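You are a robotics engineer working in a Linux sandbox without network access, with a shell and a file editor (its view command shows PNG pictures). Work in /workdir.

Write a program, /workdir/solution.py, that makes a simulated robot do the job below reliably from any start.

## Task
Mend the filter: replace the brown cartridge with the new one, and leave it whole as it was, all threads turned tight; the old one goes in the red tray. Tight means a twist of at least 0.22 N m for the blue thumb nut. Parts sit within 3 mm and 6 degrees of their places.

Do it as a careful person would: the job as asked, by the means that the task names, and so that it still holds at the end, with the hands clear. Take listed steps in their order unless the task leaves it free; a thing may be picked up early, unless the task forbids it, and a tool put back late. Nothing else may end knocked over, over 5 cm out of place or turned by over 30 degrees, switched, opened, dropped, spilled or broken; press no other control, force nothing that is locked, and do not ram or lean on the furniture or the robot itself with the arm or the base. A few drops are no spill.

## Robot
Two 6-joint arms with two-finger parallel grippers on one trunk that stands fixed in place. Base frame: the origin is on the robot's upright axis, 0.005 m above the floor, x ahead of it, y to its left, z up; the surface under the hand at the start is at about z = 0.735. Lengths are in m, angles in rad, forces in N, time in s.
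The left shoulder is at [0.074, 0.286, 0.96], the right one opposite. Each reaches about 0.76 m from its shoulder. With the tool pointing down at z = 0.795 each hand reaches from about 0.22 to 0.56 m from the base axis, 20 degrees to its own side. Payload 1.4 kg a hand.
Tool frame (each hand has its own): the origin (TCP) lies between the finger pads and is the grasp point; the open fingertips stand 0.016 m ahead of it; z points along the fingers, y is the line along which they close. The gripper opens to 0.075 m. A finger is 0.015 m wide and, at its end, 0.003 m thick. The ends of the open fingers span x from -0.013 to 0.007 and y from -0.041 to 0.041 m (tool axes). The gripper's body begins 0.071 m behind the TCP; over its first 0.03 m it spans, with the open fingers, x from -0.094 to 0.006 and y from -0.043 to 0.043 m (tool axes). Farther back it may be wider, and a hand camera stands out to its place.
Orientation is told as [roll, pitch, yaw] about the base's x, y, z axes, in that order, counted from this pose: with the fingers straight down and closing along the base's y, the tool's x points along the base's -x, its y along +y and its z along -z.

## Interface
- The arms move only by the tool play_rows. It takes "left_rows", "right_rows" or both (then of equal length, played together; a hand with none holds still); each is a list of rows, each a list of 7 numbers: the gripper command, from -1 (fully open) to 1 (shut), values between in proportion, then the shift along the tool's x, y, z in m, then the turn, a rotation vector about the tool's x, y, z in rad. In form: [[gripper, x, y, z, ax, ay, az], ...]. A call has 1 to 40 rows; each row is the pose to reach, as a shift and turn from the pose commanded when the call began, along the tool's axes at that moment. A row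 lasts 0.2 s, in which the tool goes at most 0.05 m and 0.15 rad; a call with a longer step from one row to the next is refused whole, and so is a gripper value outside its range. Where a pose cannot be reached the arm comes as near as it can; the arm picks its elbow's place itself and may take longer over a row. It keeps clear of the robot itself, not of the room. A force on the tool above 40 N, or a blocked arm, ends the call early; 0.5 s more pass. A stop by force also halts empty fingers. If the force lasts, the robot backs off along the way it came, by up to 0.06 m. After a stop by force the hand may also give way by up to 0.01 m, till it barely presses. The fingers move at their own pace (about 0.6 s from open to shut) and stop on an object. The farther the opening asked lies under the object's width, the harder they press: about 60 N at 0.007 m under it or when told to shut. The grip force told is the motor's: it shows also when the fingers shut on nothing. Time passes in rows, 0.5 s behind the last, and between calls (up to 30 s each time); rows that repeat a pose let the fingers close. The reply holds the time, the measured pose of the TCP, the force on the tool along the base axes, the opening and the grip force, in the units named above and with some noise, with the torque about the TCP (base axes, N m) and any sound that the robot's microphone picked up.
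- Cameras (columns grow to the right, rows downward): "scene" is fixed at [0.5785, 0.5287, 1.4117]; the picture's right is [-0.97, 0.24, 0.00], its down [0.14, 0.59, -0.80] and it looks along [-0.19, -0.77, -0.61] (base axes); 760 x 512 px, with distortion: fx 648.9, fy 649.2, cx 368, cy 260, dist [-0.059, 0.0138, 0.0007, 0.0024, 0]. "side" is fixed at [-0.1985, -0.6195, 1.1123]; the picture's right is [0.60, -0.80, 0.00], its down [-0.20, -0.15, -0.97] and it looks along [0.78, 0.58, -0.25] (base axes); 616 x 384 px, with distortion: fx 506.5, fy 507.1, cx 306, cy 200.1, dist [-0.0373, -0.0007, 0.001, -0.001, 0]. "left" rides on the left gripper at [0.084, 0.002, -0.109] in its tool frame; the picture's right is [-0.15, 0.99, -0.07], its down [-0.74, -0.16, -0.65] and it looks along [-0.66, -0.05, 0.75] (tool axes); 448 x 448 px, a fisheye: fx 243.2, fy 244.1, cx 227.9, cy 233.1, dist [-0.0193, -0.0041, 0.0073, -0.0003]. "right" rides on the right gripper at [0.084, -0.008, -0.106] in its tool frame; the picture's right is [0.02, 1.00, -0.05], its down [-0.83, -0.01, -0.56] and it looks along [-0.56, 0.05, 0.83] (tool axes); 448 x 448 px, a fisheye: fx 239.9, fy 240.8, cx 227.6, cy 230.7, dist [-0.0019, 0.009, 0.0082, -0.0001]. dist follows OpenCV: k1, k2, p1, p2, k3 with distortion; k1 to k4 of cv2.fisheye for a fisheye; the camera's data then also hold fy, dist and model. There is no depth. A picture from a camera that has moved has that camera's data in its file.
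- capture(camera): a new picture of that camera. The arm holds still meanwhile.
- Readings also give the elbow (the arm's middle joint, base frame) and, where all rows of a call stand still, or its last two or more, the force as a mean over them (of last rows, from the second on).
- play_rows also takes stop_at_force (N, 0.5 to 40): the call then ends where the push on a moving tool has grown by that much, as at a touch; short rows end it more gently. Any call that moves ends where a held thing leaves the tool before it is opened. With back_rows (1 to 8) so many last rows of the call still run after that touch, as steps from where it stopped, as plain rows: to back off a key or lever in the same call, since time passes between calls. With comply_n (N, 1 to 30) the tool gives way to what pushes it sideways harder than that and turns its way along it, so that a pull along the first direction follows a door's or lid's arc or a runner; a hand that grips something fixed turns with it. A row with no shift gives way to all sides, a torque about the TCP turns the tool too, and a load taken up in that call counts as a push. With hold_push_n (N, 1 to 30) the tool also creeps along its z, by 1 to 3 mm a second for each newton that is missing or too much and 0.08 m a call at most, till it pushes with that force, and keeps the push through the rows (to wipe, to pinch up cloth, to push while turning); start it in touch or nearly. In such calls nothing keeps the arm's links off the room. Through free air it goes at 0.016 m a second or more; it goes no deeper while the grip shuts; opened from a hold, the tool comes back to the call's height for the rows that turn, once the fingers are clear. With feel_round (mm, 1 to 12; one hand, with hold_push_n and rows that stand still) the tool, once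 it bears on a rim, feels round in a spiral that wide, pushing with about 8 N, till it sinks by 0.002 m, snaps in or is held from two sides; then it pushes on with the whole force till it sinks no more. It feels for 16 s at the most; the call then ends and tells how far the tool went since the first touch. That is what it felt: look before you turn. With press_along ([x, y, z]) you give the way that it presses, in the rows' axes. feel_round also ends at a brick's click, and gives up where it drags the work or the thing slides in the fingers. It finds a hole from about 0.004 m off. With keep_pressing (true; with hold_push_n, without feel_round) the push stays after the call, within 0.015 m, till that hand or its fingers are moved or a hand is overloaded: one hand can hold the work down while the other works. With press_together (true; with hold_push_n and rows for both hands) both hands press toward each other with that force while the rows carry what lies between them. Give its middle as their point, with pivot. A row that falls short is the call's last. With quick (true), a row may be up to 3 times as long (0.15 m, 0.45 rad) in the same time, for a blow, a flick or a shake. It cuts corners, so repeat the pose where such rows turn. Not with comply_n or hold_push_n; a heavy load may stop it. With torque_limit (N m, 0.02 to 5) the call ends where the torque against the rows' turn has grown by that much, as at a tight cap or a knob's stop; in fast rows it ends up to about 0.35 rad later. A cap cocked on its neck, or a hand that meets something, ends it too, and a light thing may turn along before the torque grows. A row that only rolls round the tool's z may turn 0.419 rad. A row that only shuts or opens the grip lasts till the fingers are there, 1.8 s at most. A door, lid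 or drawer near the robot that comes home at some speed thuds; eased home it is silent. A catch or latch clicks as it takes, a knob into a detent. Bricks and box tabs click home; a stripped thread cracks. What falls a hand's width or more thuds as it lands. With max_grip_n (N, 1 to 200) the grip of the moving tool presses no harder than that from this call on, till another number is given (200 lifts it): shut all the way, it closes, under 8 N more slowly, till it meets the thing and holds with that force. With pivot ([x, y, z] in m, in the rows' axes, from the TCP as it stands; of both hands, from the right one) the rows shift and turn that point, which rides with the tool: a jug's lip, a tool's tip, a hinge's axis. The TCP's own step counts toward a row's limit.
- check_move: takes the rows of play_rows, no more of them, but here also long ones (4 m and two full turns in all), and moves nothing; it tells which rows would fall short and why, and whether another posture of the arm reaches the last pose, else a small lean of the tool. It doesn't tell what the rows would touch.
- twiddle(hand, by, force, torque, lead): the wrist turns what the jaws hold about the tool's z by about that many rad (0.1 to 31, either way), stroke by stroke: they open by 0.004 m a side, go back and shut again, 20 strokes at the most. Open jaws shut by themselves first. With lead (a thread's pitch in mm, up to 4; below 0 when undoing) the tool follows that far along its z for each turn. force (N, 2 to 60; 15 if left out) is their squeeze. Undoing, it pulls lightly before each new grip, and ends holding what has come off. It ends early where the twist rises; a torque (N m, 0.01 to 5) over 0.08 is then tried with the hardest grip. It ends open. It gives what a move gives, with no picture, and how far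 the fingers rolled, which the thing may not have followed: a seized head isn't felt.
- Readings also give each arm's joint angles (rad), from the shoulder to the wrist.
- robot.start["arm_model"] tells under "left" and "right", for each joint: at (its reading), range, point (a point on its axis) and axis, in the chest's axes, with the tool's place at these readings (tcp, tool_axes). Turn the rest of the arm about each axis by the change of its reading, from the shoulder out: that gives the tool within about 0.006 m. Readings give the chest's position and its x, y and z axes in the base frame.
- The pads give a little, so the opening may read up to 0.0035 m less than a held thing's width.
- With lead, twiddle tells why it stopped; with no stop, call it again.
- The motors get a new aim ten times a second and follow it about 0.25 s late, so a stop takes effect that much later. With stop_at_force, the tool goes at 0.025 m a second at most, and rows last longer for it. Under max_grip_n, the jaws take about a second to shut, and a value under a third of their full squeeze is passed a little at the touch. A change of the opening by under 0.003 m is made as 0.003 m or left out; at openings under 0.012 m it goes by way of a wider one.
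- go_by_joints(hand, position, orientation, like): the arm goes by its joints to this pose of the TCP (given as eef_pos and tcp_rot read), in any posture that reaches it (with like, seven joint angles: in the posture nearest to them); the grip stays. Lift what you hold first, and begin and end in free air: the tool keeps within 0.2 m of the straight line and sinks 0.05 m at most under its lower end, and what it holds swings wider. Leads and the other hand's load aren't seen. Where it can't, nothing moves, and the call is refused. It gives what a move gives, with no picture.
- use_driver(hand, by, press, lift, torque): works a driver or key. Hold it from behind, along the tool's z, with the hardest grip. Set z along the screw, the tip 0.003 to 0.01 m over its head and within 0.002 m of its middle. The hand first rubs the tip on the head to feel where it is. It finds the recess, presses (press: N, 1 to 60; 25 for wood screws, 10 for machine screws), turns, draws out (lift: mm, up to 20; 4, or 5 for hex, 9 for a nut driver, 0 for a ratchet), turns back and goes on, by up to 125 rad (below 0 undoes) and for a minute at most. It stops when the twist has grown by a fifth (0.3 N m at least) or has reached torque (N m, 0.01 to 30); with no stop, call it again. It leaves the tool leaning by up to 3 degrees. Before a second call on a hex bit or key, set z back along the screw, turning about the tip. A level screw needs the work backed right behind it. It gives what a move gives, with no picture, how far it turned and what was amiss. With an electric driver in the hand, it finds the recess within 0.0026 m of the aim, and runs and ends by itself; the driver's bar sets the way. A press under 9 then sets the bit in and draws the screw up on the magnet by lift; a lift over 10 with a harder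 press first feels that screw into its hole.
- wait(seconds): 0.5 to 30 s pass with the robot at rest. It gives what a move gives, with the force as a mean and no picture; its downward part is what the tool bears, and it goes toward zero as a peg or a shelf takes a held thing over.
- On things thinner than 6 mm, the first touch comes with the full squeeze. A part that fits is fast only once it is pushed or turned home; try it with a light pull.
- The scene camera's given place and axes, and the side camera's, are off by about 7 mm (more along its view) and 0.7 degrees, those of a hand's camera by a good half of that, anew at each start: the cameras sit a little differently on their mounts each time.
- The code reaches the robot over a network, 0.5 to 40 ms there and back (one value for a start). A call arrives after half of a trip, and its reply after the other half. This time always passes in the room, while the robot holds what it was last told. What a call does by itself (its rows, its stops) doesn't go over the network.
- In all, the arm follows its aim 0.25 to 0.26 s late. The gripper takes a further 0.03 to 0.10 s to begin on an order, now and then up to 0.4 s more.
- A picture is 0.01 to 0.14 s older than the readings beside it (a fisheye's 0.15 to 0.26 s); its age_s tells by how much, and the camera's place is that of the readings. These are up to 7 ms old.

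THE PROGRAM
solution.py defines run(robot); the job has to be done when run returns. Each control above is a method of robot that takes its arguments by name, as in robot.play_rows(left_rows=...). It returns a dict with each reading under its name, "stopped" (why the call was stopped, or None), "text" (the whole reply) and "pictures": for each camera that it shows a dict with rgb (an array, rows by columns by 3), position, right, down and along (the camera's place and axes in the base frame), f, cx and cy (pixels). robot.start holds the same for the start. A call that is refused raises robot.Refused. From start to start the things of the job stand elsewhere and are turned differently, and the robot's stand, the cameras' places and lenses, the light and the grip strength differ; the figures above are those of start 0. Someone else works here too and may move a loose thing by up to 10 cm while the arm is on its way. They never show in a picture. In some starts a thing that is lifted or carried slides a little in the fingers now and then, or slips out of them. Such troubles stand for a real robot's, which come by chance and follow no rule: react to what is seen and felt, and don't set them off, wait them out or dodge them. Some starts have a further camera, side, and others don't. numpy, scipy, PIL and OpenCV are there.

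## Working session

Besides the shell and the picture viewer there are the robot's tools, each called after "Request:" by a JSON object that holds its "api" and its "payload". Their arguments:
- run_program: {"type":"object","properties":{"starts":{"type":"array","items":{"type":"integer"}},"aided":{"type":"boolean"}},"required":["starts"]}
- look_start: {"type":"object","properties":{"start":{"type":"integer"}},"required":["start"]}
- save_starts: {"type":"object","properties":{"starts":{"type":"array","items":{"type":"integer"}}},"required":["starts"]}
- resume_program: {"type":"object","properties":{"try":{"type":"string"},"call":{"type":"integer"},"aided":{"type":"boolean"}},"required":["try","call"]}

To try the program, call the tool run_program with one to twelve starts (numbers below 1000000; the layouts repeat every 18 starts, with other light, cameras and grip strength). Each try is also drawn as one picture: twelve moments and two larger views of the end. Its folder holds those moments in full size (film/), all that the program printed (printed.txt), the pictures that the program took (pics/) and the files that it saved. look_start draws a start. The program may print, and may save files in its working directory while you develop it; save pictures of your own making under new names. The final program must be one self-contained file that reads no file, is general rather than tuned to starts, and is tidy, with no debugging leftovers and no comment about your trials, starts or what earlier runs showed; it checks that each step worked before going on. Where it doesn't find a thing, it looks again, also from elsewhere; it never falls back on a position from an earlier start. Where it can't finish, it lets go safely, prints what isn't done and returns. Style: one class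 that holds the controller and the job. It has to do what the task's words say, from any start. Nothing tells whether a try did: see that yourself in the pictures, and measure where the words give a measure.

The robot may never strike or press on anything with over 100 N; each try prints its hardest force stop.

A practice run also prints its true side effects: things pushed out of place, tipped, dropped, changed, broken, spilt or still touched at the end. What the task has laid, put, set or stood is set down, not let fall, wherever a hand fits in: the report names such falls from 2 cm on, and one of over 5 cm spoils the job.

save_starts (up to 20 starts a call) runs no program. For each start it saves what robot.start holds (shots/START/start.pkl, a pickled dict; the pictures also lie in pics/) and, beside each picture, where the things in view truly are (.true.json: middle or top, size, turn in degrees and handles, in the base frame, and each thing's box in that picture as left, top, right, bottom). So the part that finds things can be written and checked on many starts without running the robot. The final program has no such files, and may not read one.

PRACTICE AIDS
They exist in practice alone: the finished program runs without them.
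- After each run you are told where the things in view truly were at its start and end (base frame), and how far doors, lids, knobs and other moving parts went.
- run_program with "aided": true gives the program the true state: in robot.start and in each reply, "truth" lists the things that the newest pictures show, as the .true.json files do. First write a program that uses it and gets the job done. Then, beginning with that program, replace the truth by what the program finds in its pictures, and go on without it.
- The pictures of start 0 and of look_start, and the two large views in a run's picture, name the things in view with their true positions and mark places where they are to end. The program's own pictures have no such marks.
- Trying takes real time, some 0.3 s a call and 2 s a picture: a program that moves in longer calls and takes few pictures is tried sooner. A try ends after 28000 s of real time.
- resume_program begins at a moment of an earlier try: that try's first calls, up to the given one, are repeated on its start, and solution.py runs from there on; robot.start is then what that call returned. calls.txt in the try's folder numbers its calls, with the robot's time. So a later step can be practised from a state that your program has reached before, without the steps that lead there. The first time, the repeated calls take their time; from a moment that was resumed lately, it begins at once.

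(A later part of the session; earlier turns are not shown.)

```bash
        """Goes to a pose over the top of everything on the table."""
        hang = GRIPS[self.held.name].height + 0.015 if self.held else 0.02
        level = self.places["filter"][2] + FILTER_TOP + hang + 0.015
        here = self.arm.position
        if here[2] < level - 0.01:
            self.move(np.r_[here[:2], level], leaning=True)
        self.move(np.r_[position[:2], max(level, position[2])], axes, pace=0.041, leaning=True)
        if position[2] < level:
            self.move(position, axes, leaning=True)

    def set_jaws(self, width, squeeze=40):
        self.arm.jaws = float(np.clip(1 - 2 * width / OPEN, -1, 1))
        self.play([None] * 2, touching=True, max_grip_n=squeeze)

    def settle(self, goal, tolerance, tries=4):
        """Moves to the pose that goal measures, until a new measurement agrees."""
        for _ in range(tries):
            position, axes = goal()
            miss = (position - self.arm.position) * [1, 1, 0.7]
            if norm(miss) < tolerance and norm(rotvec(axes @ self.arm.axes.T)) < 0.015 + 6 * tolerance:
                break
            self.move(position, axes, pace=0.015)
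        return position, axes

    def lower(self, position, axes, depth):
        """Sinks from a pose in small steps, by depth at most; tells whether something came to bear the hand."""
        for sunk in np.arange(0.003, depth + 0.008, 0.003):
            before = self.arm.position[2]
            self.play([(position - sunk * UP, axes)], touching=True)
            if self.arm.position[2] - position[2] + sunk > 0.0045 and before - self.arm.position[2] < 0.0013:
                return True
        return False

    def stand_by(self):
        """Takes the hand up and out to its own side."""
        arm = self.arm
        outward = 0.9 * np.sign(SHOULDER[arm.side][1])
        self.move(np.r_[arm.position[:2], max(arm.position[2], 1.0)], leaning=True)
        self.move(SHOULDER[arm.side] + 0.3 * heading(outward) + 0.07 * UP, attitude(outward, 0.3), 0.041, leaning=True)

    # Seeing

    def look(self):
        """A picture from the working hand. With open jaws it also tells how the camera sits on the gripper."""
        arm = self.arm
        view = make_view(self.robot.capture(camera=arm.side)["pictures"][arm.side])
        if arm.camera_quality < 0.96 and arm.width > 0.07:
            position, axes, _ = pose_for(arm.side, arm.angles)
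            fit = align(view, arm.width, position, axes, spread(0.005, 0.004), (14, 10, 6, 4, 2, 2))
            if fit.quality >= arm.camera_quality:
                arm.camera, arm.camera_quality = ((view.eye - fit.position) @ fit.axes, fit.axes.T @ view.axes), fit.quality
        view.eye, view.axes = arm.position + arm.axes @ arm.camera[0], arm.axes @ arm.camera[1]
        hide_gripper(view, arm.position, arm.axes, arm.width)
        return view

    def look_from(self, target, height, yaw=0.0, lean=0.3):
        """A picture of target from a pose this high above it, with it clear of the fingers."""
        yaw += self.facing(target)
        position = target + height * UP - height * np.tan(lean + 0.1) * heading(yaw)
        way = (position - SHOULDER[self.arm.side]) * [1, 1, 0]
        self.travel(position + unit(way) * (np.clip(norm(way), 0.27, 0.55) - norm(way)), attitude(yaw, lean))
        return self.look()

    def shape_of(self, name):
        return stack_shape(self.stack) if name == "filter" else SHAPES[name]

    def fit_upright(self, view, name, position, doubt, reaches=(5, 3, 2, 2)):
        """Fits the filter or a part that stands near position."""
        def usable(points, materials):
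            return (materials == WHITE) | ((points[:, 2] > position[2] + 0.045) & (materials != BLUE))

        fits = [align(view, self.shape_of(name), position, spin(turn * UP), doubt, reaches, usable if name == "filter" else None)
                for turn in (np.radians([0, 15, 30, 45]) if name == "nut" else [0])]
        return max(fits, key=lambda fit: fit.quality)

    def spot(self, view, name, middle, radius, tilt=0.007):
        """The fit of something that stands on the table within radius of middle, or None."""
        doubt = spread([0.01, 0.01, 0.003 + tilt / 4], [tilt, tilt, 0.3 if name == "nut" else 0.001])
        for position, score in search(view, self.shape_of(name), middle, radius)[:3]:
            fit = self.fit_upright(view, name, position, doubt, (8, 5, 3, 2, 2) if name == "filter" else (4, 3, 2, 2))
            fit.score = score
            if score > 0.25 and fit.quality > (0.5 if name in ("flask", "filter") else 0.7):
                return fit
        return None

    def locate(self, name, view=None):
        """Where the filter or a part on the table stands now; if it has gone, it is sought from above."""
        view, known = view or self.look(), self.places[name]
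        fit = self.spot(view, name, known, 0.02) or self.spot(view, name, known, 0.13)
        for yaw in (0.0, 0.6, -0.6):
            fit = fit or self.spot(self.look_from(known, 0.3, yaw), name, known, 0.16)
        if fit is None:
            raise RuntimeError(f"the {name} is not to be seen")
        self.places[name] = fit.position
        return fit

    def sight(self, name):
        """The pose of a part that is on the filter or on the table."""
        if name not in self.stack:
            return self.locate(name)
        view = self.look()
        base = self.locate("filter", view)
        seat = SimpleNamespace(position=base.position + SEAT[name] * base.axes[:, 2], axes=base.axes, rise=0.0)
        if name == "flask":
            return seat
        doubt = spread([0.0006, 0.0006, 0.004], [0.007, 0.007, 0.3 if name == "nut" else 0.001])
        fit = self.fit_upright(view, name, seat.position + (name == "nut") * 0.003 * UP, doubt)
        fit.rise = (fit.position - seat.position)[2]
        return fit if fit.quality > 0.5 or name == "nut" else seat

    def watch(self, view):
        """Measures how the held part lies in the fingers now."""
        arm, held = self.arm, self.held
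        position, axes = arm.position + arm.axes @ held.position, arm.axes @ held.axes
        doubt = spread([0.0004, 0.001, 0.003], [0.015, 0.005, 0.03], spin(bearing(arm.axes[:, 1]) * UP))
        fits = [align(view, SHAPES[held.name], position - slide * UP, axes, doubt, (4, 3, 2, 2)) for slide in (0, 0.004, 0.008)]
        fit = max(fits, key=lambda found: found.quality + 0.1 * (found is fits[0]))
        if fit.quality > 0.5:
            held.position, held.axes = (fit.position - arm.position) @ arm.axes, arm.axes.T @ fit.axes

    def calibrate(self, name):
        """Learns the offsets of the joint readings from several views of one upright thing."""
        arm = self.arm
        doubt = np.diag(np.repeat([0.015, 0.06, 0.1], 3) ** 2)
        tilt, sightings = 0.07, []
        for height, yaw, lean in ((0.3, 0, 0.3), (0.26, 0.8, 0.35), (0.24, 0.5, 0.05), (0.24, -0.5, 0.05),
                                  (0.26, -0.8, 0.35), (0.24, 0, 0.5)):
            view = self.look_from(self.places[name], height, yaw, lean)
            fit = self.spot(view, name, self.places[name], 0.13, tilt)
            if fit is None:
                continue
            miss = np.r_[self.places[name] - fit.position, np.cross(fit.axes[:, 2], UP)[:2]]
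            if norm(miss[:2]) > 0.02:
                doubt[6:8, 6:8] += 0.01 * np.eye(2)
            shift, turn = np.split(pose_for(arm.side, arm.angles + arm.bias)[2], 2)
            slopes = np.block([[shift + np.cross(turn.T, fit.position - arm.position).T, -np.eye(3)], [turn[:2], np.zeros((2, 3))]])
            noise = 2 * np.linalg.inv(fit.knowledge + 100 * np.eye(6)) + spread(0.0015, 0.004)
            gain = doubt @ slopes.T @ np.linalg.inv(slopes @ doubt @ slopes.T + noise[:5, :5])
            doubt = doubt - gain @ slopes @ doubt
            arm.bias, self.places[name] = arm.bias + gain[:6] @ miss, self.places[name] + gain[6:] @ miss
            arm.position, arm.axes, _ = pose_for(arm.side, arm.angles + arm.bias)
            sightings.append((view, fit))
        if len(sightings) < 3:
            raise RuntimeError(f"the {name} is not to be seen clearly")
        arm.camera_quality = 1.0
        return sightings

    def find_filter(self):
        """Looks over the table with both hands, and sets the nearer arm to work."""
        found = []
        for yaw in (0.0, -0.6, 0.6):
            for self.arm in self.arms.values():
                shoulder = SHOULDER[self.arm.side]
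                self.move(shoulder + [0.29, -0.1 * shoulder[1], 0.09], attitude(yaw * np.sign(shoulder[1]), 0.35), leaning=True)
                found.append(self.spot(self.look(), "filter", shoulder + [0.4, 0.0, -0.225], 0.45, 0.07))
            found = [fit for fit in found if fit and fit.quality > 0.65]
            if found:
                break
        else:
            raise RuntimeError("the filter is not to be seen")
        self.places["filter"] = max(found, key=lambda fit: fit.matched.sum()).position
        near, self.arm = sorted(self.arms.values(), key=lambda arm: norm(self.places["filter"] - SHOULDER[arm.side]))
        self.stand_by()
        self.arm = near

    def survey(self):
        """Finds the filter, its spout, the new cartridge, the tray and the bare table between them."""
        self.find_filter()
        sightings = self.calibrate("filter")
        self.spout = spout_direction(sightings)
        middle, shoulder = self.places["filter"], SHOULDER[self.arm.side]
        views, cartridges, trays = [view for view, _ in sightings[2:]], [], []
        for index, (swing, out) in enumerate(((0.6, 0.33), (0, 0.33), (-0.6, 0.33), (-0.4, 0.48), (0.4, 0.48), (1.0, 0.36), (-1.0, 0.36))):
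            yaw = self.facing(middle) + swing
            self.travel(np.r_[shoulder[:2], middle[2] + 0.3] + out * heading(yaw), attitude(yaw, 0.45))
            views.append(self.look())
            cartridge, tray = self.spot(views[-1], "new cartridge", middle, 0.45), red_tray(views[-1], middle, 0.8)
            if cartridge and cartridge.score > 0.55 and norm(cartridge.position - middle) > 0.07:
                cartridges.append(cartridge)
            if tray is not None:
                trays.append((norm(tray - views[-1].eye), tray))
            agreed = [one for one in cartridges if sum(norm(one.position - other.position) < 0.02 for other in cartridges) > 1]
            if index >= 2 and agreed and trays:
                break
        if not cartridges or not trays:
            raise RuntimeError("the red tray is not to be seen" if cartridges else "the new cartridge is not to be seen")
        self.places["new cartridge"] = max(agreed or cartridges, key=lambda fit: fit.score).position
        self.places["tray"] = min(trays, key=lambda seen: seen[0])[1]
        self.table = bare_table(views, middle)

    # Planning

    def posts(self, without):
        """Everything on the table but this part, as upright posts."""
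        base = self.places["filter"]
        posts = [(*base[:2], 0.066, base[2] + 0.03)]
        posts += [(*(base + out * heading(self.spout))[:2], 0.005, base[2] + high + 0.005) for out, high in SPOUT[3:]]
        if without not in self.stack:
            posts.append((*base[:2], 0.03, base[2] + FILTER_TOP))
        for name, place in self.places.items():
            if name == "tray" and without != "old cartridge":
                posts.append((*place[:2], 0.1, place[2] + 0.03))
            elif name in SHAPES and name != without:
                posts.append((*place[:2], max(0.022, GRIPS[name].width / 2), place[2] + SHAPES[name][-1][6]))
        return np.array(posts)

    def grip_pose(self, name, foot, yaw, lean):
        axes = attitude(yaw, lean)
        return foot + GRIPS[name].height * UP - axes @ GRIPS[name].point, axes

    def best_yaw(self, name, foot, lean, yaws=None):
        """The cost and the yaw of the best way to hold a part whose foot is here."""
        base = self.places["filter"]
        on_rod = norm((foot - base)[:2]) < 0.02
        posts = self.posts(name)
        posts = posts[norm(posts[:, :2] - foot[:2]) > 0.02]
        rise = base[2] + ROD_TOP + 0.015 - foot[2] if on_rod else 0.03
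        points = gripper_points(min(OPEN, GRIPS[name].width + 0.018))
        ahead, choices = self.facing(foot), []
        for yaw in ahead + (np.radians(np.arange(-100, 101, 10)) if yaws is None else wrap(yaws - ahead)):
            position, axes = self.grip_pose(name, foot, yaw, lean)
            margin = min(self.margin(position + lift * UP, axes) for lift in (0, rise))
            hand = position + points @ axes.T
            gap = min(clearance(hand, posts), hand[:, 0].min() - 0.165)
            cost = 0.25 * abs(yaw - ahead) + 5 * max(0.15 - margin, 0) + 60 * max(0.04 - margin, 0)
            choices.append((cost + 60 * max((0.012 if on_rod else 0.025) - gap, 0) + 600 * max(0.005 - gap, 0), yaw))
        return min(choices)

    def best_grip(self, name, foot, goal=None, yaws=None):
        """Cost, yaw and lean for taking a part at foot, so that it can also be stood at goal."""
        choices = []
        for lean in np.radians(np.arange(-15, 56 if GRIPS[name].height > 0.05 else 36, 5)):
            cost, yaw = self.best_yaw(name, foot, lean, yaws)
            if goal is not None:
                cost += self.best_yaw(name, goal, lean)[0]
            choices.append((cost + abs(lean - 0.12), yaw, lean))
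        return min(choices)

    def free_spot(self, name, lean, wish):
        """A place on bare table, near wish, where the hand has room to stand this part."""
        grid, room = (array.reshape(-1, *array.shape[2:]) for array in self.table)
        out = norm((grid - SHOULDER[self.arm.side])[:, :2])
        cost = norm(grid - wish) + 1.5 * np.maximum(abs(out - 0.39) - 0.04, 0) + 6 * np.maximum(0.075 - room, 0)
        for other, place in self.places.items():
            apart = {"filter": 0.15, "tray": 0.15}.get(other, 0.14 if name == "flask" and "cartridge" in other else 0.08)
            cost += 20 * np.maximum(apart - norm((grid - place)[:, :2]), 0)
        cost[room < 0.04] = np.inf
        choices = []
        while np.isfinite(cost.min()) and len(choices) < 30:
            spot = grid[cost.argmin()]
            choices.append((cost.min() + 0.3 * self.best_yaw(name, spot, lean)[0], spot))
            cost[norm(grid - spot) < 0.035] = np.inf
        if not choices:
            raise RuntimeError(f"there is no room on the table for the {name}")
        return min(choices, key=lambda choice: choice[0])[1]

    # Handling

    def held_lean(self):
        """The lean of the tool at which the held part is upright."""
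        return np.arctan2(-self.held.axes[0, 2], -self.held.axes[2, 2])

    def held_foot(self):
        return self.arm.position + self.arm.axes @ self.held.position

    def carry_pose(self, foot, yaw):
        axes = attitude(yaw, self.held_lean())
        return foot - axes @ self.held.position, axes

    def close_on(self, name, yaw, lean, heights):
        """Comes down over a part by sight, through these heights, and grips it. Tells whether it is held."""
        arm, grip = self.arm, GRIPS[name]
        part = None

        def goal():
            nonlocal part
            part = self.sight(name)
            turn = wrap(bearing(part.axes[:, 0]) - yaw, np.pi / 3) if name == "nut" else 0.0
            position, axes = self.grip_pose(name, part.position + height * UP, yaw + turn, lean)
            if norm((position - arm.position)[:2]) > 0.012 + height / 2:
                raise LookupError
            return position, axes

        try:
            for height in heights:
                self.settle(goal, 0.0012 + height / 8, tries=1 if height else 4)
        except LookupError:
            return False
        self.set_jaws(0.0, grip.squeeze)
        if abs(arm.width - grip.width) > 0.004:
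            self.play([None] * 4, touching=True)
        if abs(arm.width - grip.width) > 0.004:
            self.set_jaws(grip.width + 0.018)
            return False
        self.held = SimpleNamespace(name=name, width=arm.width, axes=arm.axes.T @ part.axes,
                                    position=(part.position - arm.position) @ arm.axes * [1, 0, 1])
        return True

    def let_go(self):
        name, self.held = self.held.name, None
        self.play([(self.arm.position, self.arm.axes)], touching=True)
        self.set_jaws(GRIPS[name].width + 0.018)

    def take(self, name, goal=None):
        """Takes a part off the rod or off the table, in a grip that suits its goal."""
        arm = self.arm
        if name == "nut" and name in self.stack:
            self.unscrew()
        for _ in range(4):
            if self.held:
                break
            foot = self.places["filter"] + SEAT[name] * UP if name in self.stack else self.places[name]
            _, yaw, lean = self.best_grip(name, foot, goal)
            arm.jaws = max(-1.0, 1 - 2 * (GRIPS[name].width + 0.018) / OPEN)
            clear = max(0.045, self.places["filter"][2] + ROD_TOP + 0.025 - foot[2] - GRIPS[name].height) if name in self.stack else 0.045
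            self.travel(*self.grip_pose(name, foot + clear * UP, yaw, lean))
            self.close_on(name, yaw, lean, (0.022, 0.008, 0.0))
        if not self.held:
            raise RuntimeError(f"the {name} could not be gripped")
        rise = 0.025
        if name in self.stack:
            rise = self.places["filter"][2] + ROD_TOP + 0.012 - self.held_foot()[2]
            self.stack.remove(name)
        self.places.pop(name, None)
        self.move(arm.position + rise * UP, pace=0.008, touching=True)
        self.watch(self.look())

    def stand(self, foot):
        """Stands the held part here, by touch, and lifts the hand off it."""
        name = self.held.name
        yaw = self.best_yaw(name, foot, self.held_lean())[1]
        if norm((self.held_foot() - foot)[:2]) > 0.03:
            self.travel(*self.carry_pose(foot + 0.04 * UP, yaw))
        self.watch(self.look())
        pose = self.carry_pose(foot + 0.008 * UP, yaw)
        self.move(*pose, pace=0.012)
        if not self.lower(*pose, 0.025):
            raise RuntimeError(f"nothing bears the {name} where it was to stand")
        self.places[name] = self.held_foot()
        self.let_go()
        self.move(self.arm.position + 0.04 * UP, pace=0.015, leaning=True)

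    def park(self):
        name = self.held.name
        self.stand(self.free_spot(name, self.held_lean(), self.places["filter"]))
        self.locate(name)

    def over_rod(self, height, yaw, nudge=(0.0, 0.0)):
        """The pose that holds the part's foot this high on the rod's axis, from a new picture."""
        view = self.look()
        self.watch(view)
        if self.held.name != "flask":
            _, pixels, _, _ = trace(view, SHAPES[self.held.name], self.held_foot(), self.arm.axes @ self.held.axes)
            hull = cv2.convexHull(pixels.round().astype(np.int32))
            cv2.fillConvexPoly(view.clear, hull, 0)
            cv2.polylines(view.clear, [hull], True, 0, 5)
        base = self.locate("filter", view)
        return self.carry_pose(base.position + height * base.axes[:, 2] + spin(yaw * UP) @ [*nudge, 0.0], yaw)

    def thread_on(self, yaw, seat):
        """Slides the held part down the rod to this height, starting anew a little aside wherever it catches."""
        name = self.held.name
        self.travel(*self.carry_pose(self.places["filter"] + (ROD_TOP + 0.025) * UP, yaw))
        self.settle(lambda: self.over_rod(ROD_TOP + 0.014, yaw), 0.003)
        catch = {"flask": 0.051, "new cartridge": 0.04}.get(name, ROD_TOP)
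        for height in (0.125, 0.075):
            if height > catch:
                self.settle(lambda: self.over_rod(height, yaw), 0.003, tries=1)
        for nudge in 0.002 * np.array([(0, 0), (0, 0), (1, 0), (-1, 0), (0, 1), (0, -1), (2, 0), (-2, 0), (1, 1), (-1, -1), (1, -1), (-1, 1)]):
            pose = self.settle(lambda: self.over_rod(catch + 0.005, yaw, nudge), 0.001)
            self.lower(*pose, catch + 0.008 - seat)
            self.over_rod(seat, yaw)
            catch = (self.held_foot() - self.places["filter"])[2]
            if catch < seat + 0.0025:
                return
        raise RuntimeError(f"the {name} does not go down the rod")

    def mount(self):
        """Puts the held part in its place on the filter."""
        name = self.held.name
        if name == "nut":
            self.screw_on()
        else:
            self.thread_on(self.best_yaw(name, self.places["filter"] + SEAT[name] * UP, self.held_lean())[1], SEAT[name])
            self.let_go()
            self.stack.append(name)
        self.move(np.r_[self.arm.position[:2], self.places["filter"][2] + FILTER_TOP + 0.025], pace=0.015, leaning=True)
        if self.sight(name).rise > 0.003:
            raise RuntimeError(f"the {name} does not sit down in its place")

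    def find_tray(self):
        for yaw in (None, 0.0, 0.6, -0.6):
            view = self.look() if yaw is None else self.look_from(self.places["tray"], 0.3, yaw, 0.45)
            tray = red_tray(view, self.places["tray"], 0.24)
            if tray is not None:
                self.places["tray"] = tray
                return tray
        raise RuntimeError("the red tray is not to be seen")

    def discard(self):
        """Stands the held cartridge in the tray, or where the other arm can take it if the tray is too far."""
        name = self.held.name
        for _ in range(4):
            tray = self.places["tray"]
            cost, yaw = self.best_yaw(name, tray, self.held_lean())
            if cost > 1.5:
                self.stand(self.free_spot(name, self.held_lean(), np.array([0.36, 0.0, tray[2]])))
                return
            self.travel(*self.carry_pose(tray + 0.13 * UP, yaw))
            if norm(self.find_tray() - tray) < 0.025:
                self.move(*self.carry_pose(self.places["tray"] + 0.045 * UP, yaw), leaning=True)
                self.stand(self.places["tray"] + 0.006 * UP)
                return
        raise RuntimeError("the red tray does not stay in one place")

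    # The nut

    def stroke_range(self):
        """The lean and the lowest and highest yaw at which the hand can turn the nut."""
        foot = self.places["filter"] + (THREAD_TOP + 0.015) * UP
        ahead, choices = self.facing(foot), []
        for lean in np.radians(np.arange(0, 36, 5)):
            yaws = ahead + np.radians(np.arange(-105, 106, 5))
            good = np.array([self.margin(*self.grip_pose("nut", foot, yaw, lean)) > 0.06 for yaw in yaws])
            for run_of_yaws in np.split(yaws, np.flatnonzero(~good)):
                run_of_yaws = run_of_yaws[np.isin(run_of_yaws, yaws[good])]
                if len(run_of_yaws) > 12:
                    choices.append((min(np.ptp(run_of_yaws), 3.3) - 3 * lean, lean, run_of_yaws[0], run_of_yaws[-1]))
        if not choices:
            raise RuntimeError("the nut is out of reach")
        return max(choices)[1:]

    def tool_yaw(self):
        ahead = self.facing(self.arm.position)
        return ahead + wrap(bearing(self.arm.axes[:, 1]) - np.pi / 2 - ahead)

    def twist(self, angle, rise=0.0, pace=0.3, press=0.0, **options):
        """Turns the hand about the nut's upright axis; tells whether it was stopped."""
        arm = self.arm
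        hub = arm.position + arm.axes @ GRIPS["nut"].point
        if self.held:
            hub = self.held_foot()
        shares = np.linspace(0, 1, int(abs(angle) / pace) + 2)[1:]
        poses = [(hub + spin(share * angle * UP) @ (arm.position - hub) + (share * rise - press) * UP,
                  spin(share * angle * UP) @ arm.axes) for share in shares]
        return self.play(poses, touching=bool(self.held), quick=pace > 0.12, **options)

    def grip_nut(self, yaw, lean):
        """Grips the nut on the rod, with the hand near this yaw."""
        for attempt in range(4):
            foot = self.places["filter"] + THREAD_TOP * UP
            if attempt == 0 and norm(self.arm.position - foot) < 0.04:
                self.twist(yaw - self.tool_yaw(), pace=0.36)
                heights = (0.0,)
            else:
                self.arm.jaws = 1 - 2 * (GRIPS["nut"].width + 0.018) / OPEN
                self.travel(*self.grip_pose("nut", foot + 0.04 * UP, yaw, lean))
                heights = (0.022, 0.008, 0.0)
            if self.close_on("nut", yaw, lean, heights):
                return
        raise RuntimeError("the nut could not be gripped")

    def nut_is_free(self):
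        """Tries the held nut with a light pull."""
        position, axes = self.arm.position, self.arm.axes
        self.play([(position + lift * UP, axes) for lift in (0.004, 0.008)], touching=True)
        return self.arm.position[2] - position[2] > 0.004

    def unscrew(self):
        lean, low, high = self.stroke_range()
        start = low + np.pi / 6
        for _ in range(50):
            self.grip_nut(start, lean)
            angle = high - self.tool_yaw()
            self.twist(angle, PITCH * angle / (2 * np.pi))
            if self.nut_is_free():
                return
            start = low + (self.tool_yaw() - low) % (np.pi / 3)
            self.let_go()
        raise RuntimeError("the nut does not come off")

    def screw_on(self):
        lean, low, high = self.stroke_range()
        for _ in range(4):
            self.thread_on(high, THREAD_TOP)
            self.twist(low - self.tool_yaw(), pace=0.2, press=0.003, torque_limit=0.15)
            if not self.nut_is_free():
                break
        else:
            raise RuntimeError("the nut does not take the thread")
        self.stack.append("nut")
        for _ in range(50):
            start = high - (high - self.tool_yaw()) % (np.pi / 3)
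            self.let_go()
            self.grip_nut(start, lean)
            angle = low - self.tool_yaw()
            if self.twist(angle, PITCH * angle / (2 * np.pi), pace=0.2, torque_limit=0.15):
                self.tighten()
                self.let_go()
                return
        raise RuntimeError("the nut does not get tight")

    def tighten(self):
        for _ in range(20):
            self.twist(-0.05, pace=0.05)
            if self.arm.twist > 0.35:
                return

    # The job

    def shift(self, name, put, goal=None):
        self.take(name, goal)
        put()

    def throw_out(self):
        name = "old cartridge"
        foot = self.places["filter"] + SEAT[name] * UP
        direct = self.best_grip(name, foot, self.places["tray"])[0] < self.best_grip(name, foot)[0] + 1.2
        self.shift(name, self.discard, self.places["tray"] if direct else None)
        if norm((self.places[name] - self.places["tray"])[:2]) > 0.06:
            first, places = self.arm, dict(self.places)
            self.stand_by()
            self.arm = next(arm for arm in self.arms.values() if arm is not first)
            self.calibrate(name)
            offset = self.places[name] - places[name]
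            self.places = {other: place + offset for other, place in places.items()}
            self.shift(name, self.discard, self.places["tray"])
            self.stand_by()
            self.arm, self.places = first, {other: place - offset for other, place in self.places.items()}

    def steps(self):
        yield "find the things", self.survey
        for name in ("nut", "washer", "flask", "plate"):
            yield f"take off the {name}", lambda name=name: self.shift(name, self.park)
        yield "put the old cartridge in the tray", self.throw_out
        for name in ("new cartridge", "plate", "flask", "washer", "nut"):
            yield f"fit the {name}", lambda name=name: self.shift(name, self.mount, self.places["filter"] + SEAT[name] * UP)

    def run(self):
        steps = list(self.steps())
        try:
            while steps:
                steps[0][1]()
                del steps[0]
            print("The filter is mended and the old cartridge is in the tray.")
        except (RuntimeError, Slipped, self.robot.Refused) as trouble:
            print(f"Stopped because {trouble!r}. Not done: " + "; ".join(label for label, _ in steps) + ".")
            return
        self.stand_by()


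def run(robot):
    FilterJob(robot).run()
E
cat > dev/tail.py <<'E'


# ---- development logging
import pickle as _pk, functools as _ft, time as _tm, traceback as _tb
_F=open('dbg.txt','w'); _S=SimpleNamespace(n=0,t=0,depth=0,truth={},looks=[],job=None,rep=None,states={},t0=_tm.time())
_NM={'brown cartridge':'old cartridge','new cartridge':'new cartridge','orange pressure plate':'plate','clear flask':'flask','black sealing washer':'washer','blue thumb nut':'nut','white filter base':'filter','red tray':'tray'}
def _f(x):
    if isinstance(x,np.ndarray): return '['+' '.join('%.1f'%(v*1000) for v in x)+']' if x.ndim==1 and len(x)<8 else 'M'
    if isinstance(x,(float,np.floating)): return '%.3f'%x
    if isinstance(x,tuple): return '('+' '.join(map(_f,x))+')'
    if isinstance(x,SimpleNamespace): return ' '.join(k[0]+'='+_f(getattr(x,k)) for k in('position','quality','score','rise') if hasattr(x,k))+(' tilt'+_f(np.degrees(x.axes[:2,2])/1000) if hasattr(x,'quality') else '')
    if callable(x) or isinstance(x,list): return '.'
    return str(x)
def note(*a): print('%d %.0f'%(_S.n,_S.t),' '*_S.depth+' '.join(map(_f,a)),file=_F,flush=True)
def _tr(n):
    t=_S.truth.get(n); return '' if not t else '<%s %s z%s y%s t%s>'%(n,t['centre'][:2],t['foot_top_z'],t['yaw'],t['tilt'])
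class _Robot:
    def __init__(s,r): s.r=r; s.start=r.start; s.Refused=r.Refused; s.got(r.start)
    def got(s,rep):
        for t in rep.get('truth') or []: _S.truth[_NM.get(t['name'],t['name'])]=t
        if 'left_eef_pos' in rep: _S.rep=rep; _S.t=rep['time_s']
    def __getattr__(s,name):
        def f(**kw):
            rep=getattr(s.r,name)(**kw); _S.n+=1; s.got(rep)
            if name=='capture': _S.pic=dict(rep['pictures'][kw['camera']]); _S.pic['rgb']=cv2.imencode('.png',_S.pic['rgb'])[1]
            if rep.get('stopped'): note('STOPPED',rep['stopped'])
            for k in rep:
                if 'sound' in k or 'hear' in k: note('SOUND',k,str(rep[k]))
            return rep
        return f
_QUIET={'read','margin','within_reach','facing','shape_of','fit_upright','posts','grip_pose','best_yaw','held_lean','held_foot','carry_pose','tool_yaw','steps','look_from','settle','move','travel','locate','held_pose'}
def _wrap(name,fn):
    @_ft.wraps(fn)
    def g(self,*a,**k):
        arm=self.arm
        if name=='play':
            try: r=fn(self,*a,**k)
            finally:
                p=a[0][-1]; note('.play',len(a[0]),arm.position,*(['miss',arm.position-p[0],np.degrees(rotvec(arm.axes@p[1].T))/1000] if p is not None else []),'w',arm.width*1000,'F',str(_S.rep[arm.side+'_force']),'Mz',arm.twist)
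            return r
        if name=='look':
            r=fn(self); h=self.held
            _S.looks.append(dict(n=_S.n,pic=_S.pic,eye=r.eye,axes=r.axes,tool=(arm.position,arm.axes,arm.width),truth=dict(_S.truth),stack=list(self.stack),held=h and dict(vars(h)),places=dict(self.places),fits=[]))
            r.rec=_S.looks[-1]; return r
        if name in('spot','sight','watch','over_rod'):
            r=fn(self,*a,**k); h=self.held
            if name=='watch': note('watch',h.name,h.position,'lean',np.degrees(self.held_lean()),_tr(h.name))
            elif name=='over_rod': note('over_rod',a[0],'err',arm.position-r[0],'foot',self.held_foot()-self.places['filter'])
            else: n=a[1] if name=='spot' else a[0]; note(name,n,r,_tr(n))
            return r
        note('>',name,*a,*k.values()); _S.depth+=1
        if _S.depth<=3 and name!='run': _S.states.setdefault(_S.n,_pk.dumps({k:v for k,v in vars(self).items() if k!='robot'}))
        try: r=fn(self,*a,**k)
        except BaseException as e: note('!',name,repr(e)); raise
        finally: _S.depth-=1
        if r is not None and name!='calibrate': note('<',name,r)
        if name=='calibrate': note('bias',np.degrees(arm.bias)/1000,'cam',arm.camera[0])
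        if name=='survey': note('SURVEY',arm.side,'spout',np.degrees(self.spout),*[x for n,p in self.places.items() for x in(n,p,_tr(n))]); _pk.dump(self.table,open('table.pkl','wb'))
        return r
    return g
for _n,_fn in list(vars(FilterJob).items()):
    if callable(_fn) and not _n.startswith('_') and _n not in _QUIET: setattr(FilterJob,_n,_wrap(_n,_fn))
_align=align
def align(view,shape,*a,**k):
    r=_align(view,shape,*a,**k)
    if hasattr(view,'rec'): view.rec['fits'].append((next((n for n in SHAPES if SHAPES[n] is shape),'filter'),dict(vars(r))))
    return r
def _main(job): job.run()
def run(robot):
    job=FilterJob(_Robot(robot))
    try: _main(job)
    except Exception: note(_tb.format_exc()); print('CRASH',_tb.format_exc()[-300:])
    finally: note('END real',_tm.time()-_S.t0); _pk.dump(_S.looks,open('looks.pkl','wb')); _pk.dump(_S.states,open('states.pkl','wb'))
E
cat > dev/build.sh <<'E'
#!/bin/bash
cd /workdir; cat src/a_core.py src/b_job.py > solution.py
if [ "$1" != clean ]; then cat dev/tail.py "$@" >> solution.py; fi
python3 -c "import ast;ast.parse(open('solution.py').read())"
E
chmod +x dev/build.sh
cat > dev/x1.py <<'E'
def _main(job):
    job.survey(); lean,low,high=job.stroke_range(); job.grip_nut((low+high)/2,lean); arm=job.arm
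    p,R,hub=arm.position,arm.axes,job.held_foot(); a=0
    for d in [0.03]*8+[0.1]*8+[-0.1]*6+[-0.04]*40:
        a+=d; job.play([(hub+spin(a*UP)@(p-hub),spin(a*UP)@R)],touching=True); job.look()
        note('TQ',np.degrees(a),np.degrees(rotvec(arm.axes@R.T)[2]),arm.twist,arm.width*1000,_S.truth['nut']['yaw'],_S.truth['filter']['yaw'])
E
dev/build.sh dev/x1.py
```

```text
(no output)
```

Request:
{"api": "run_program", "payload": {"starts": [2,3,9,14], "aided": true}}

```text
start 2: the program ran to its end; ended at 89 s after 162 calls; force stops 0; side effects: wr filter nut is still touched; picture: runs/011_start2/film.png
truly, at the start (base frame, m): white filter base middle [0.452, 0.362, 0.808], turned -47.0 degrees; new cartridge middle [0.424, 0.575, 0.773], turned -60.0 degrees; orange pressure plate middle [0.435, 0.362, 0.849], turned -47.0 degrees; clear flask middle [0.435, 0.362, 0.81], turned -47.0 degrees; black sealing washer middle [0.435, 0.362, 0.869], turned -47.0 degrees; blue thumb nut middle [0.435, 0.362, 0.887], turned -47.0 degrees; brown cartridge middle [0.435, 0.362, 0.799], turned -47.0 degrees; scrap top [0.525, 0.159, 0.734], turned 41.0 degrees; binder clip middle [0.216, 0.202, 0.746], turned 158.0 degrees; red tray middle [0.525, 0.159, 0.744], turned 41.0 degrees
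truly, at the end (base frame, m): white filter base middle [0.45, 0.358, 0.808], turned -72.0 degrees; new cartridge middle [0.424, 0.575, 0.773], turned -60.0 degrees; orange pressure plate middle [0.435, 0.365, 0.849], turned -72.0 degrees; clear flask middle [0.435, 0.365, 0.81], turned -72.0 degrees; black sealing washer middle [0.435, 0.365, 0.869], turned -72.0 degrees; blue thumb nut middle [0.435, 0.365, 0.887], turned -103.0 degrees; brown cartridge middle [0.435, 0.365, 0.799], turned -72.0 degrees; scrap top [0.525, 0.159, 0.734], turned 41.0 degrees; red tray middle [0.525, 0.159, 0.744], turned 41.0 degrees; binder clip middle [0.216, 0.202, 0.746], turned 158.0 degrees; leaflet middle [0.767, 0.448, 0.863], turned -80.0 degrees

start 3: the program ran to its end; ended at 86 s after 157 calls; force stops 0; side effects: wr filter nut is still touched; picture: runs/011_start3/film.png
truly, at the start (base frame, m): white filter base middle [0.529, 0.294, 0.811], turned -131.0 degrees; new cartridge middle [0.508, 0.426, 0.776], turned -22.0 degrees; orange pressure plate middle [0.526, 0.311, 0.852], turned -131.0 degrees; clear flask middle [0.526, 0.311, 0.813], turned -131.0 degrees; black sealing washer middle [0.526, 0.311, 0.872], turned -131.0 degrees; blue thumb nut middle [0.526, 0.311, 0.89], turned -131.0 degrees; brown cartridge middle [0.526, 0.311, 0.802], turned -131.0 degrees; scrap top [0.525, -0.111, 0.737], turned -104.0 degrees; red tray middle [0.525, -0.111, 0.747], turned -104.0 degrees; binder clip middle [0.181, 0.247, 0.742], turned -72.0 degrees
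truly, at the end (base frame, m): white filter base middle [0.52, 0.297, 0.811], turned -156.0 degrees; new cartridge middle [0.508, 0.426, 0.776], turned -22.0 degrees; orange pressure plate middle [0.525, 0.313, 0.852], turned -156.0 degrees; clear flask middle [0.525, 0.313, 0.813], turned -156.0 degrees; black sealing washer middle [0.525, 0.313, 0.872], turned -156.0 degrees; blue thumb nut middle [0.525, 0.313, 0.89], turned 172.0 degrees; brown cartridge middle [0.525, 0.313, 0.802], turned -156.0 degrees; scrap top [0.525, -0.111, 0.737], turned -104.0 degrees; leaflet middle [0.803, 0.341, 0.866], turned -98.0 degrees; binder clip middle [0.181, 0.247, 0.742], turned -72.0 degrees

start 9: the program ran to its end; ended at 95 s after 161 calls; force stops 0; side effects: wr filter nut is still touched; picture: runs/011_start9/film.png
truly, at the start (base frame, m): white filter base middle [0.464, 0.116, 0.819], turned -117.0 degrees; new cartridge middle [0.589, 0.207, 0.784], turned 155.0 degrees; orange pressure plate middle [0.458, 0.131, 0.861], turned -117.0 degrees; clear flask middle [0.458, 0.131, 0.822], turned -117.0 degrees; black sealing washer middle [0.458, 0.131, 0.881], turned -117.0 degrees; blue thumb nut middle [0.458, 0.131, 0.899], turned -117.0 degrees; brown cartridge middle [0.458, 0.131, 0.81], turned -117.0 degrees; scrap top [0.554, -0.248, 0.746], turned -110.0 degrees; binder clip middle [0.308, 0.078, 0.75], turned -43.0 degrees; red tray middle [0.554, -0.248, 0.756], turned -110.0 degrees
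truly, at the end (base frame, m): white filter base middle [0.46, 0.116, 0.819], turned -136.0 degrees; new cartridge middle [0.589, 0.207, 0.784], turned 155.0 degrees; orange pressure plate middle [0.459, 0.133, 0.861], turned -136.0 degrees; clear flask middle [0.459, 0.133, 0.822], turned -136.0 degrees; black sealing washer middle [0.459, 0.133, 0.881], turned -137.0 degrees; blue thumb nut middle [0.459, 0.133, 0.899], turned -168.0 degrees; brown cartridge middle [0.459, 0.133, 0.81], turned -136.0 degrees; scrap top [0.554, -0.248, 0.746], turned -110.0 degrees; binder clip middle [0.308, 0.078, 0.75], turned -43.0 degrees; leaflet middle [0.881, 0.14, 0.874], turned -112.0 degrees; red tray middle [0.554, -0.248, 0.756], turned -110.0 degrees

start 14: the program ran to its end; ended at 89 s after 159 calls; force stops 0; side effects: wr filter nut is still touched; picture: runs/011_start14/film.png
truly, at the start (base frame, m): white filter base middle [0.476, -0.073, 0.81], turned -108.0 degrees; new cartridge middle [0.644, -0.12, 0.775], turned 65.0 degrees; orange pressure plate middle [0.467, -0.059, 0.851], turned -108.0 degrees; clear flask middle [0.467, -0.059, 0.812], turned -108.0 degrees; black sealing washer middle [0.467, -0.059, 0.871], turned -108.0 degrees; blue thumb nut middle [0.467, -0.059, 0.889], turned -108.0 degrees; brown cartridge middle [0.467, -0.059, 0.801], turned -108.0 degrees; scrap top [0.333, -0.501, 0.736], turned -142.0 degrees; binder clip middle [0.304, -0.059, 0.741], turned -62.0 degrees; red tray middle [0.333, -0.501, 0.746], turned -142.0 degrees
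truly, at the end (base frame, m): white filter base middle [0.471, -0.074, 0.81], turned -126.0 degrees; new cartridge middle [0.644, -0.12, 0.775], turned 65.0 degrees; orange pressure plate middle [0.467, -0.058, 0.851], turned -126.0 degrees; clear flask middle [0.467, -0.058, 0.812], turned -126.0 degrees; black sealing washer middle [0.467, -0.058, 0.871], turned -126.0 degrees; blue thumb nut middle [0.467, -0.058, 0.889], turned -160.0 degrees; brown cartridge middle [0.467, -0.058, 0.801], turned -126.0 degrees; scrap top [0.333, -0.501, 0.736], turned -142.0 degrees; binder clip middle [0.304, -0.059, 0.741], turned -62.0 degrees; leaflet middle [0.781, -0.25, 0.865], turned -114.0 degrees
```

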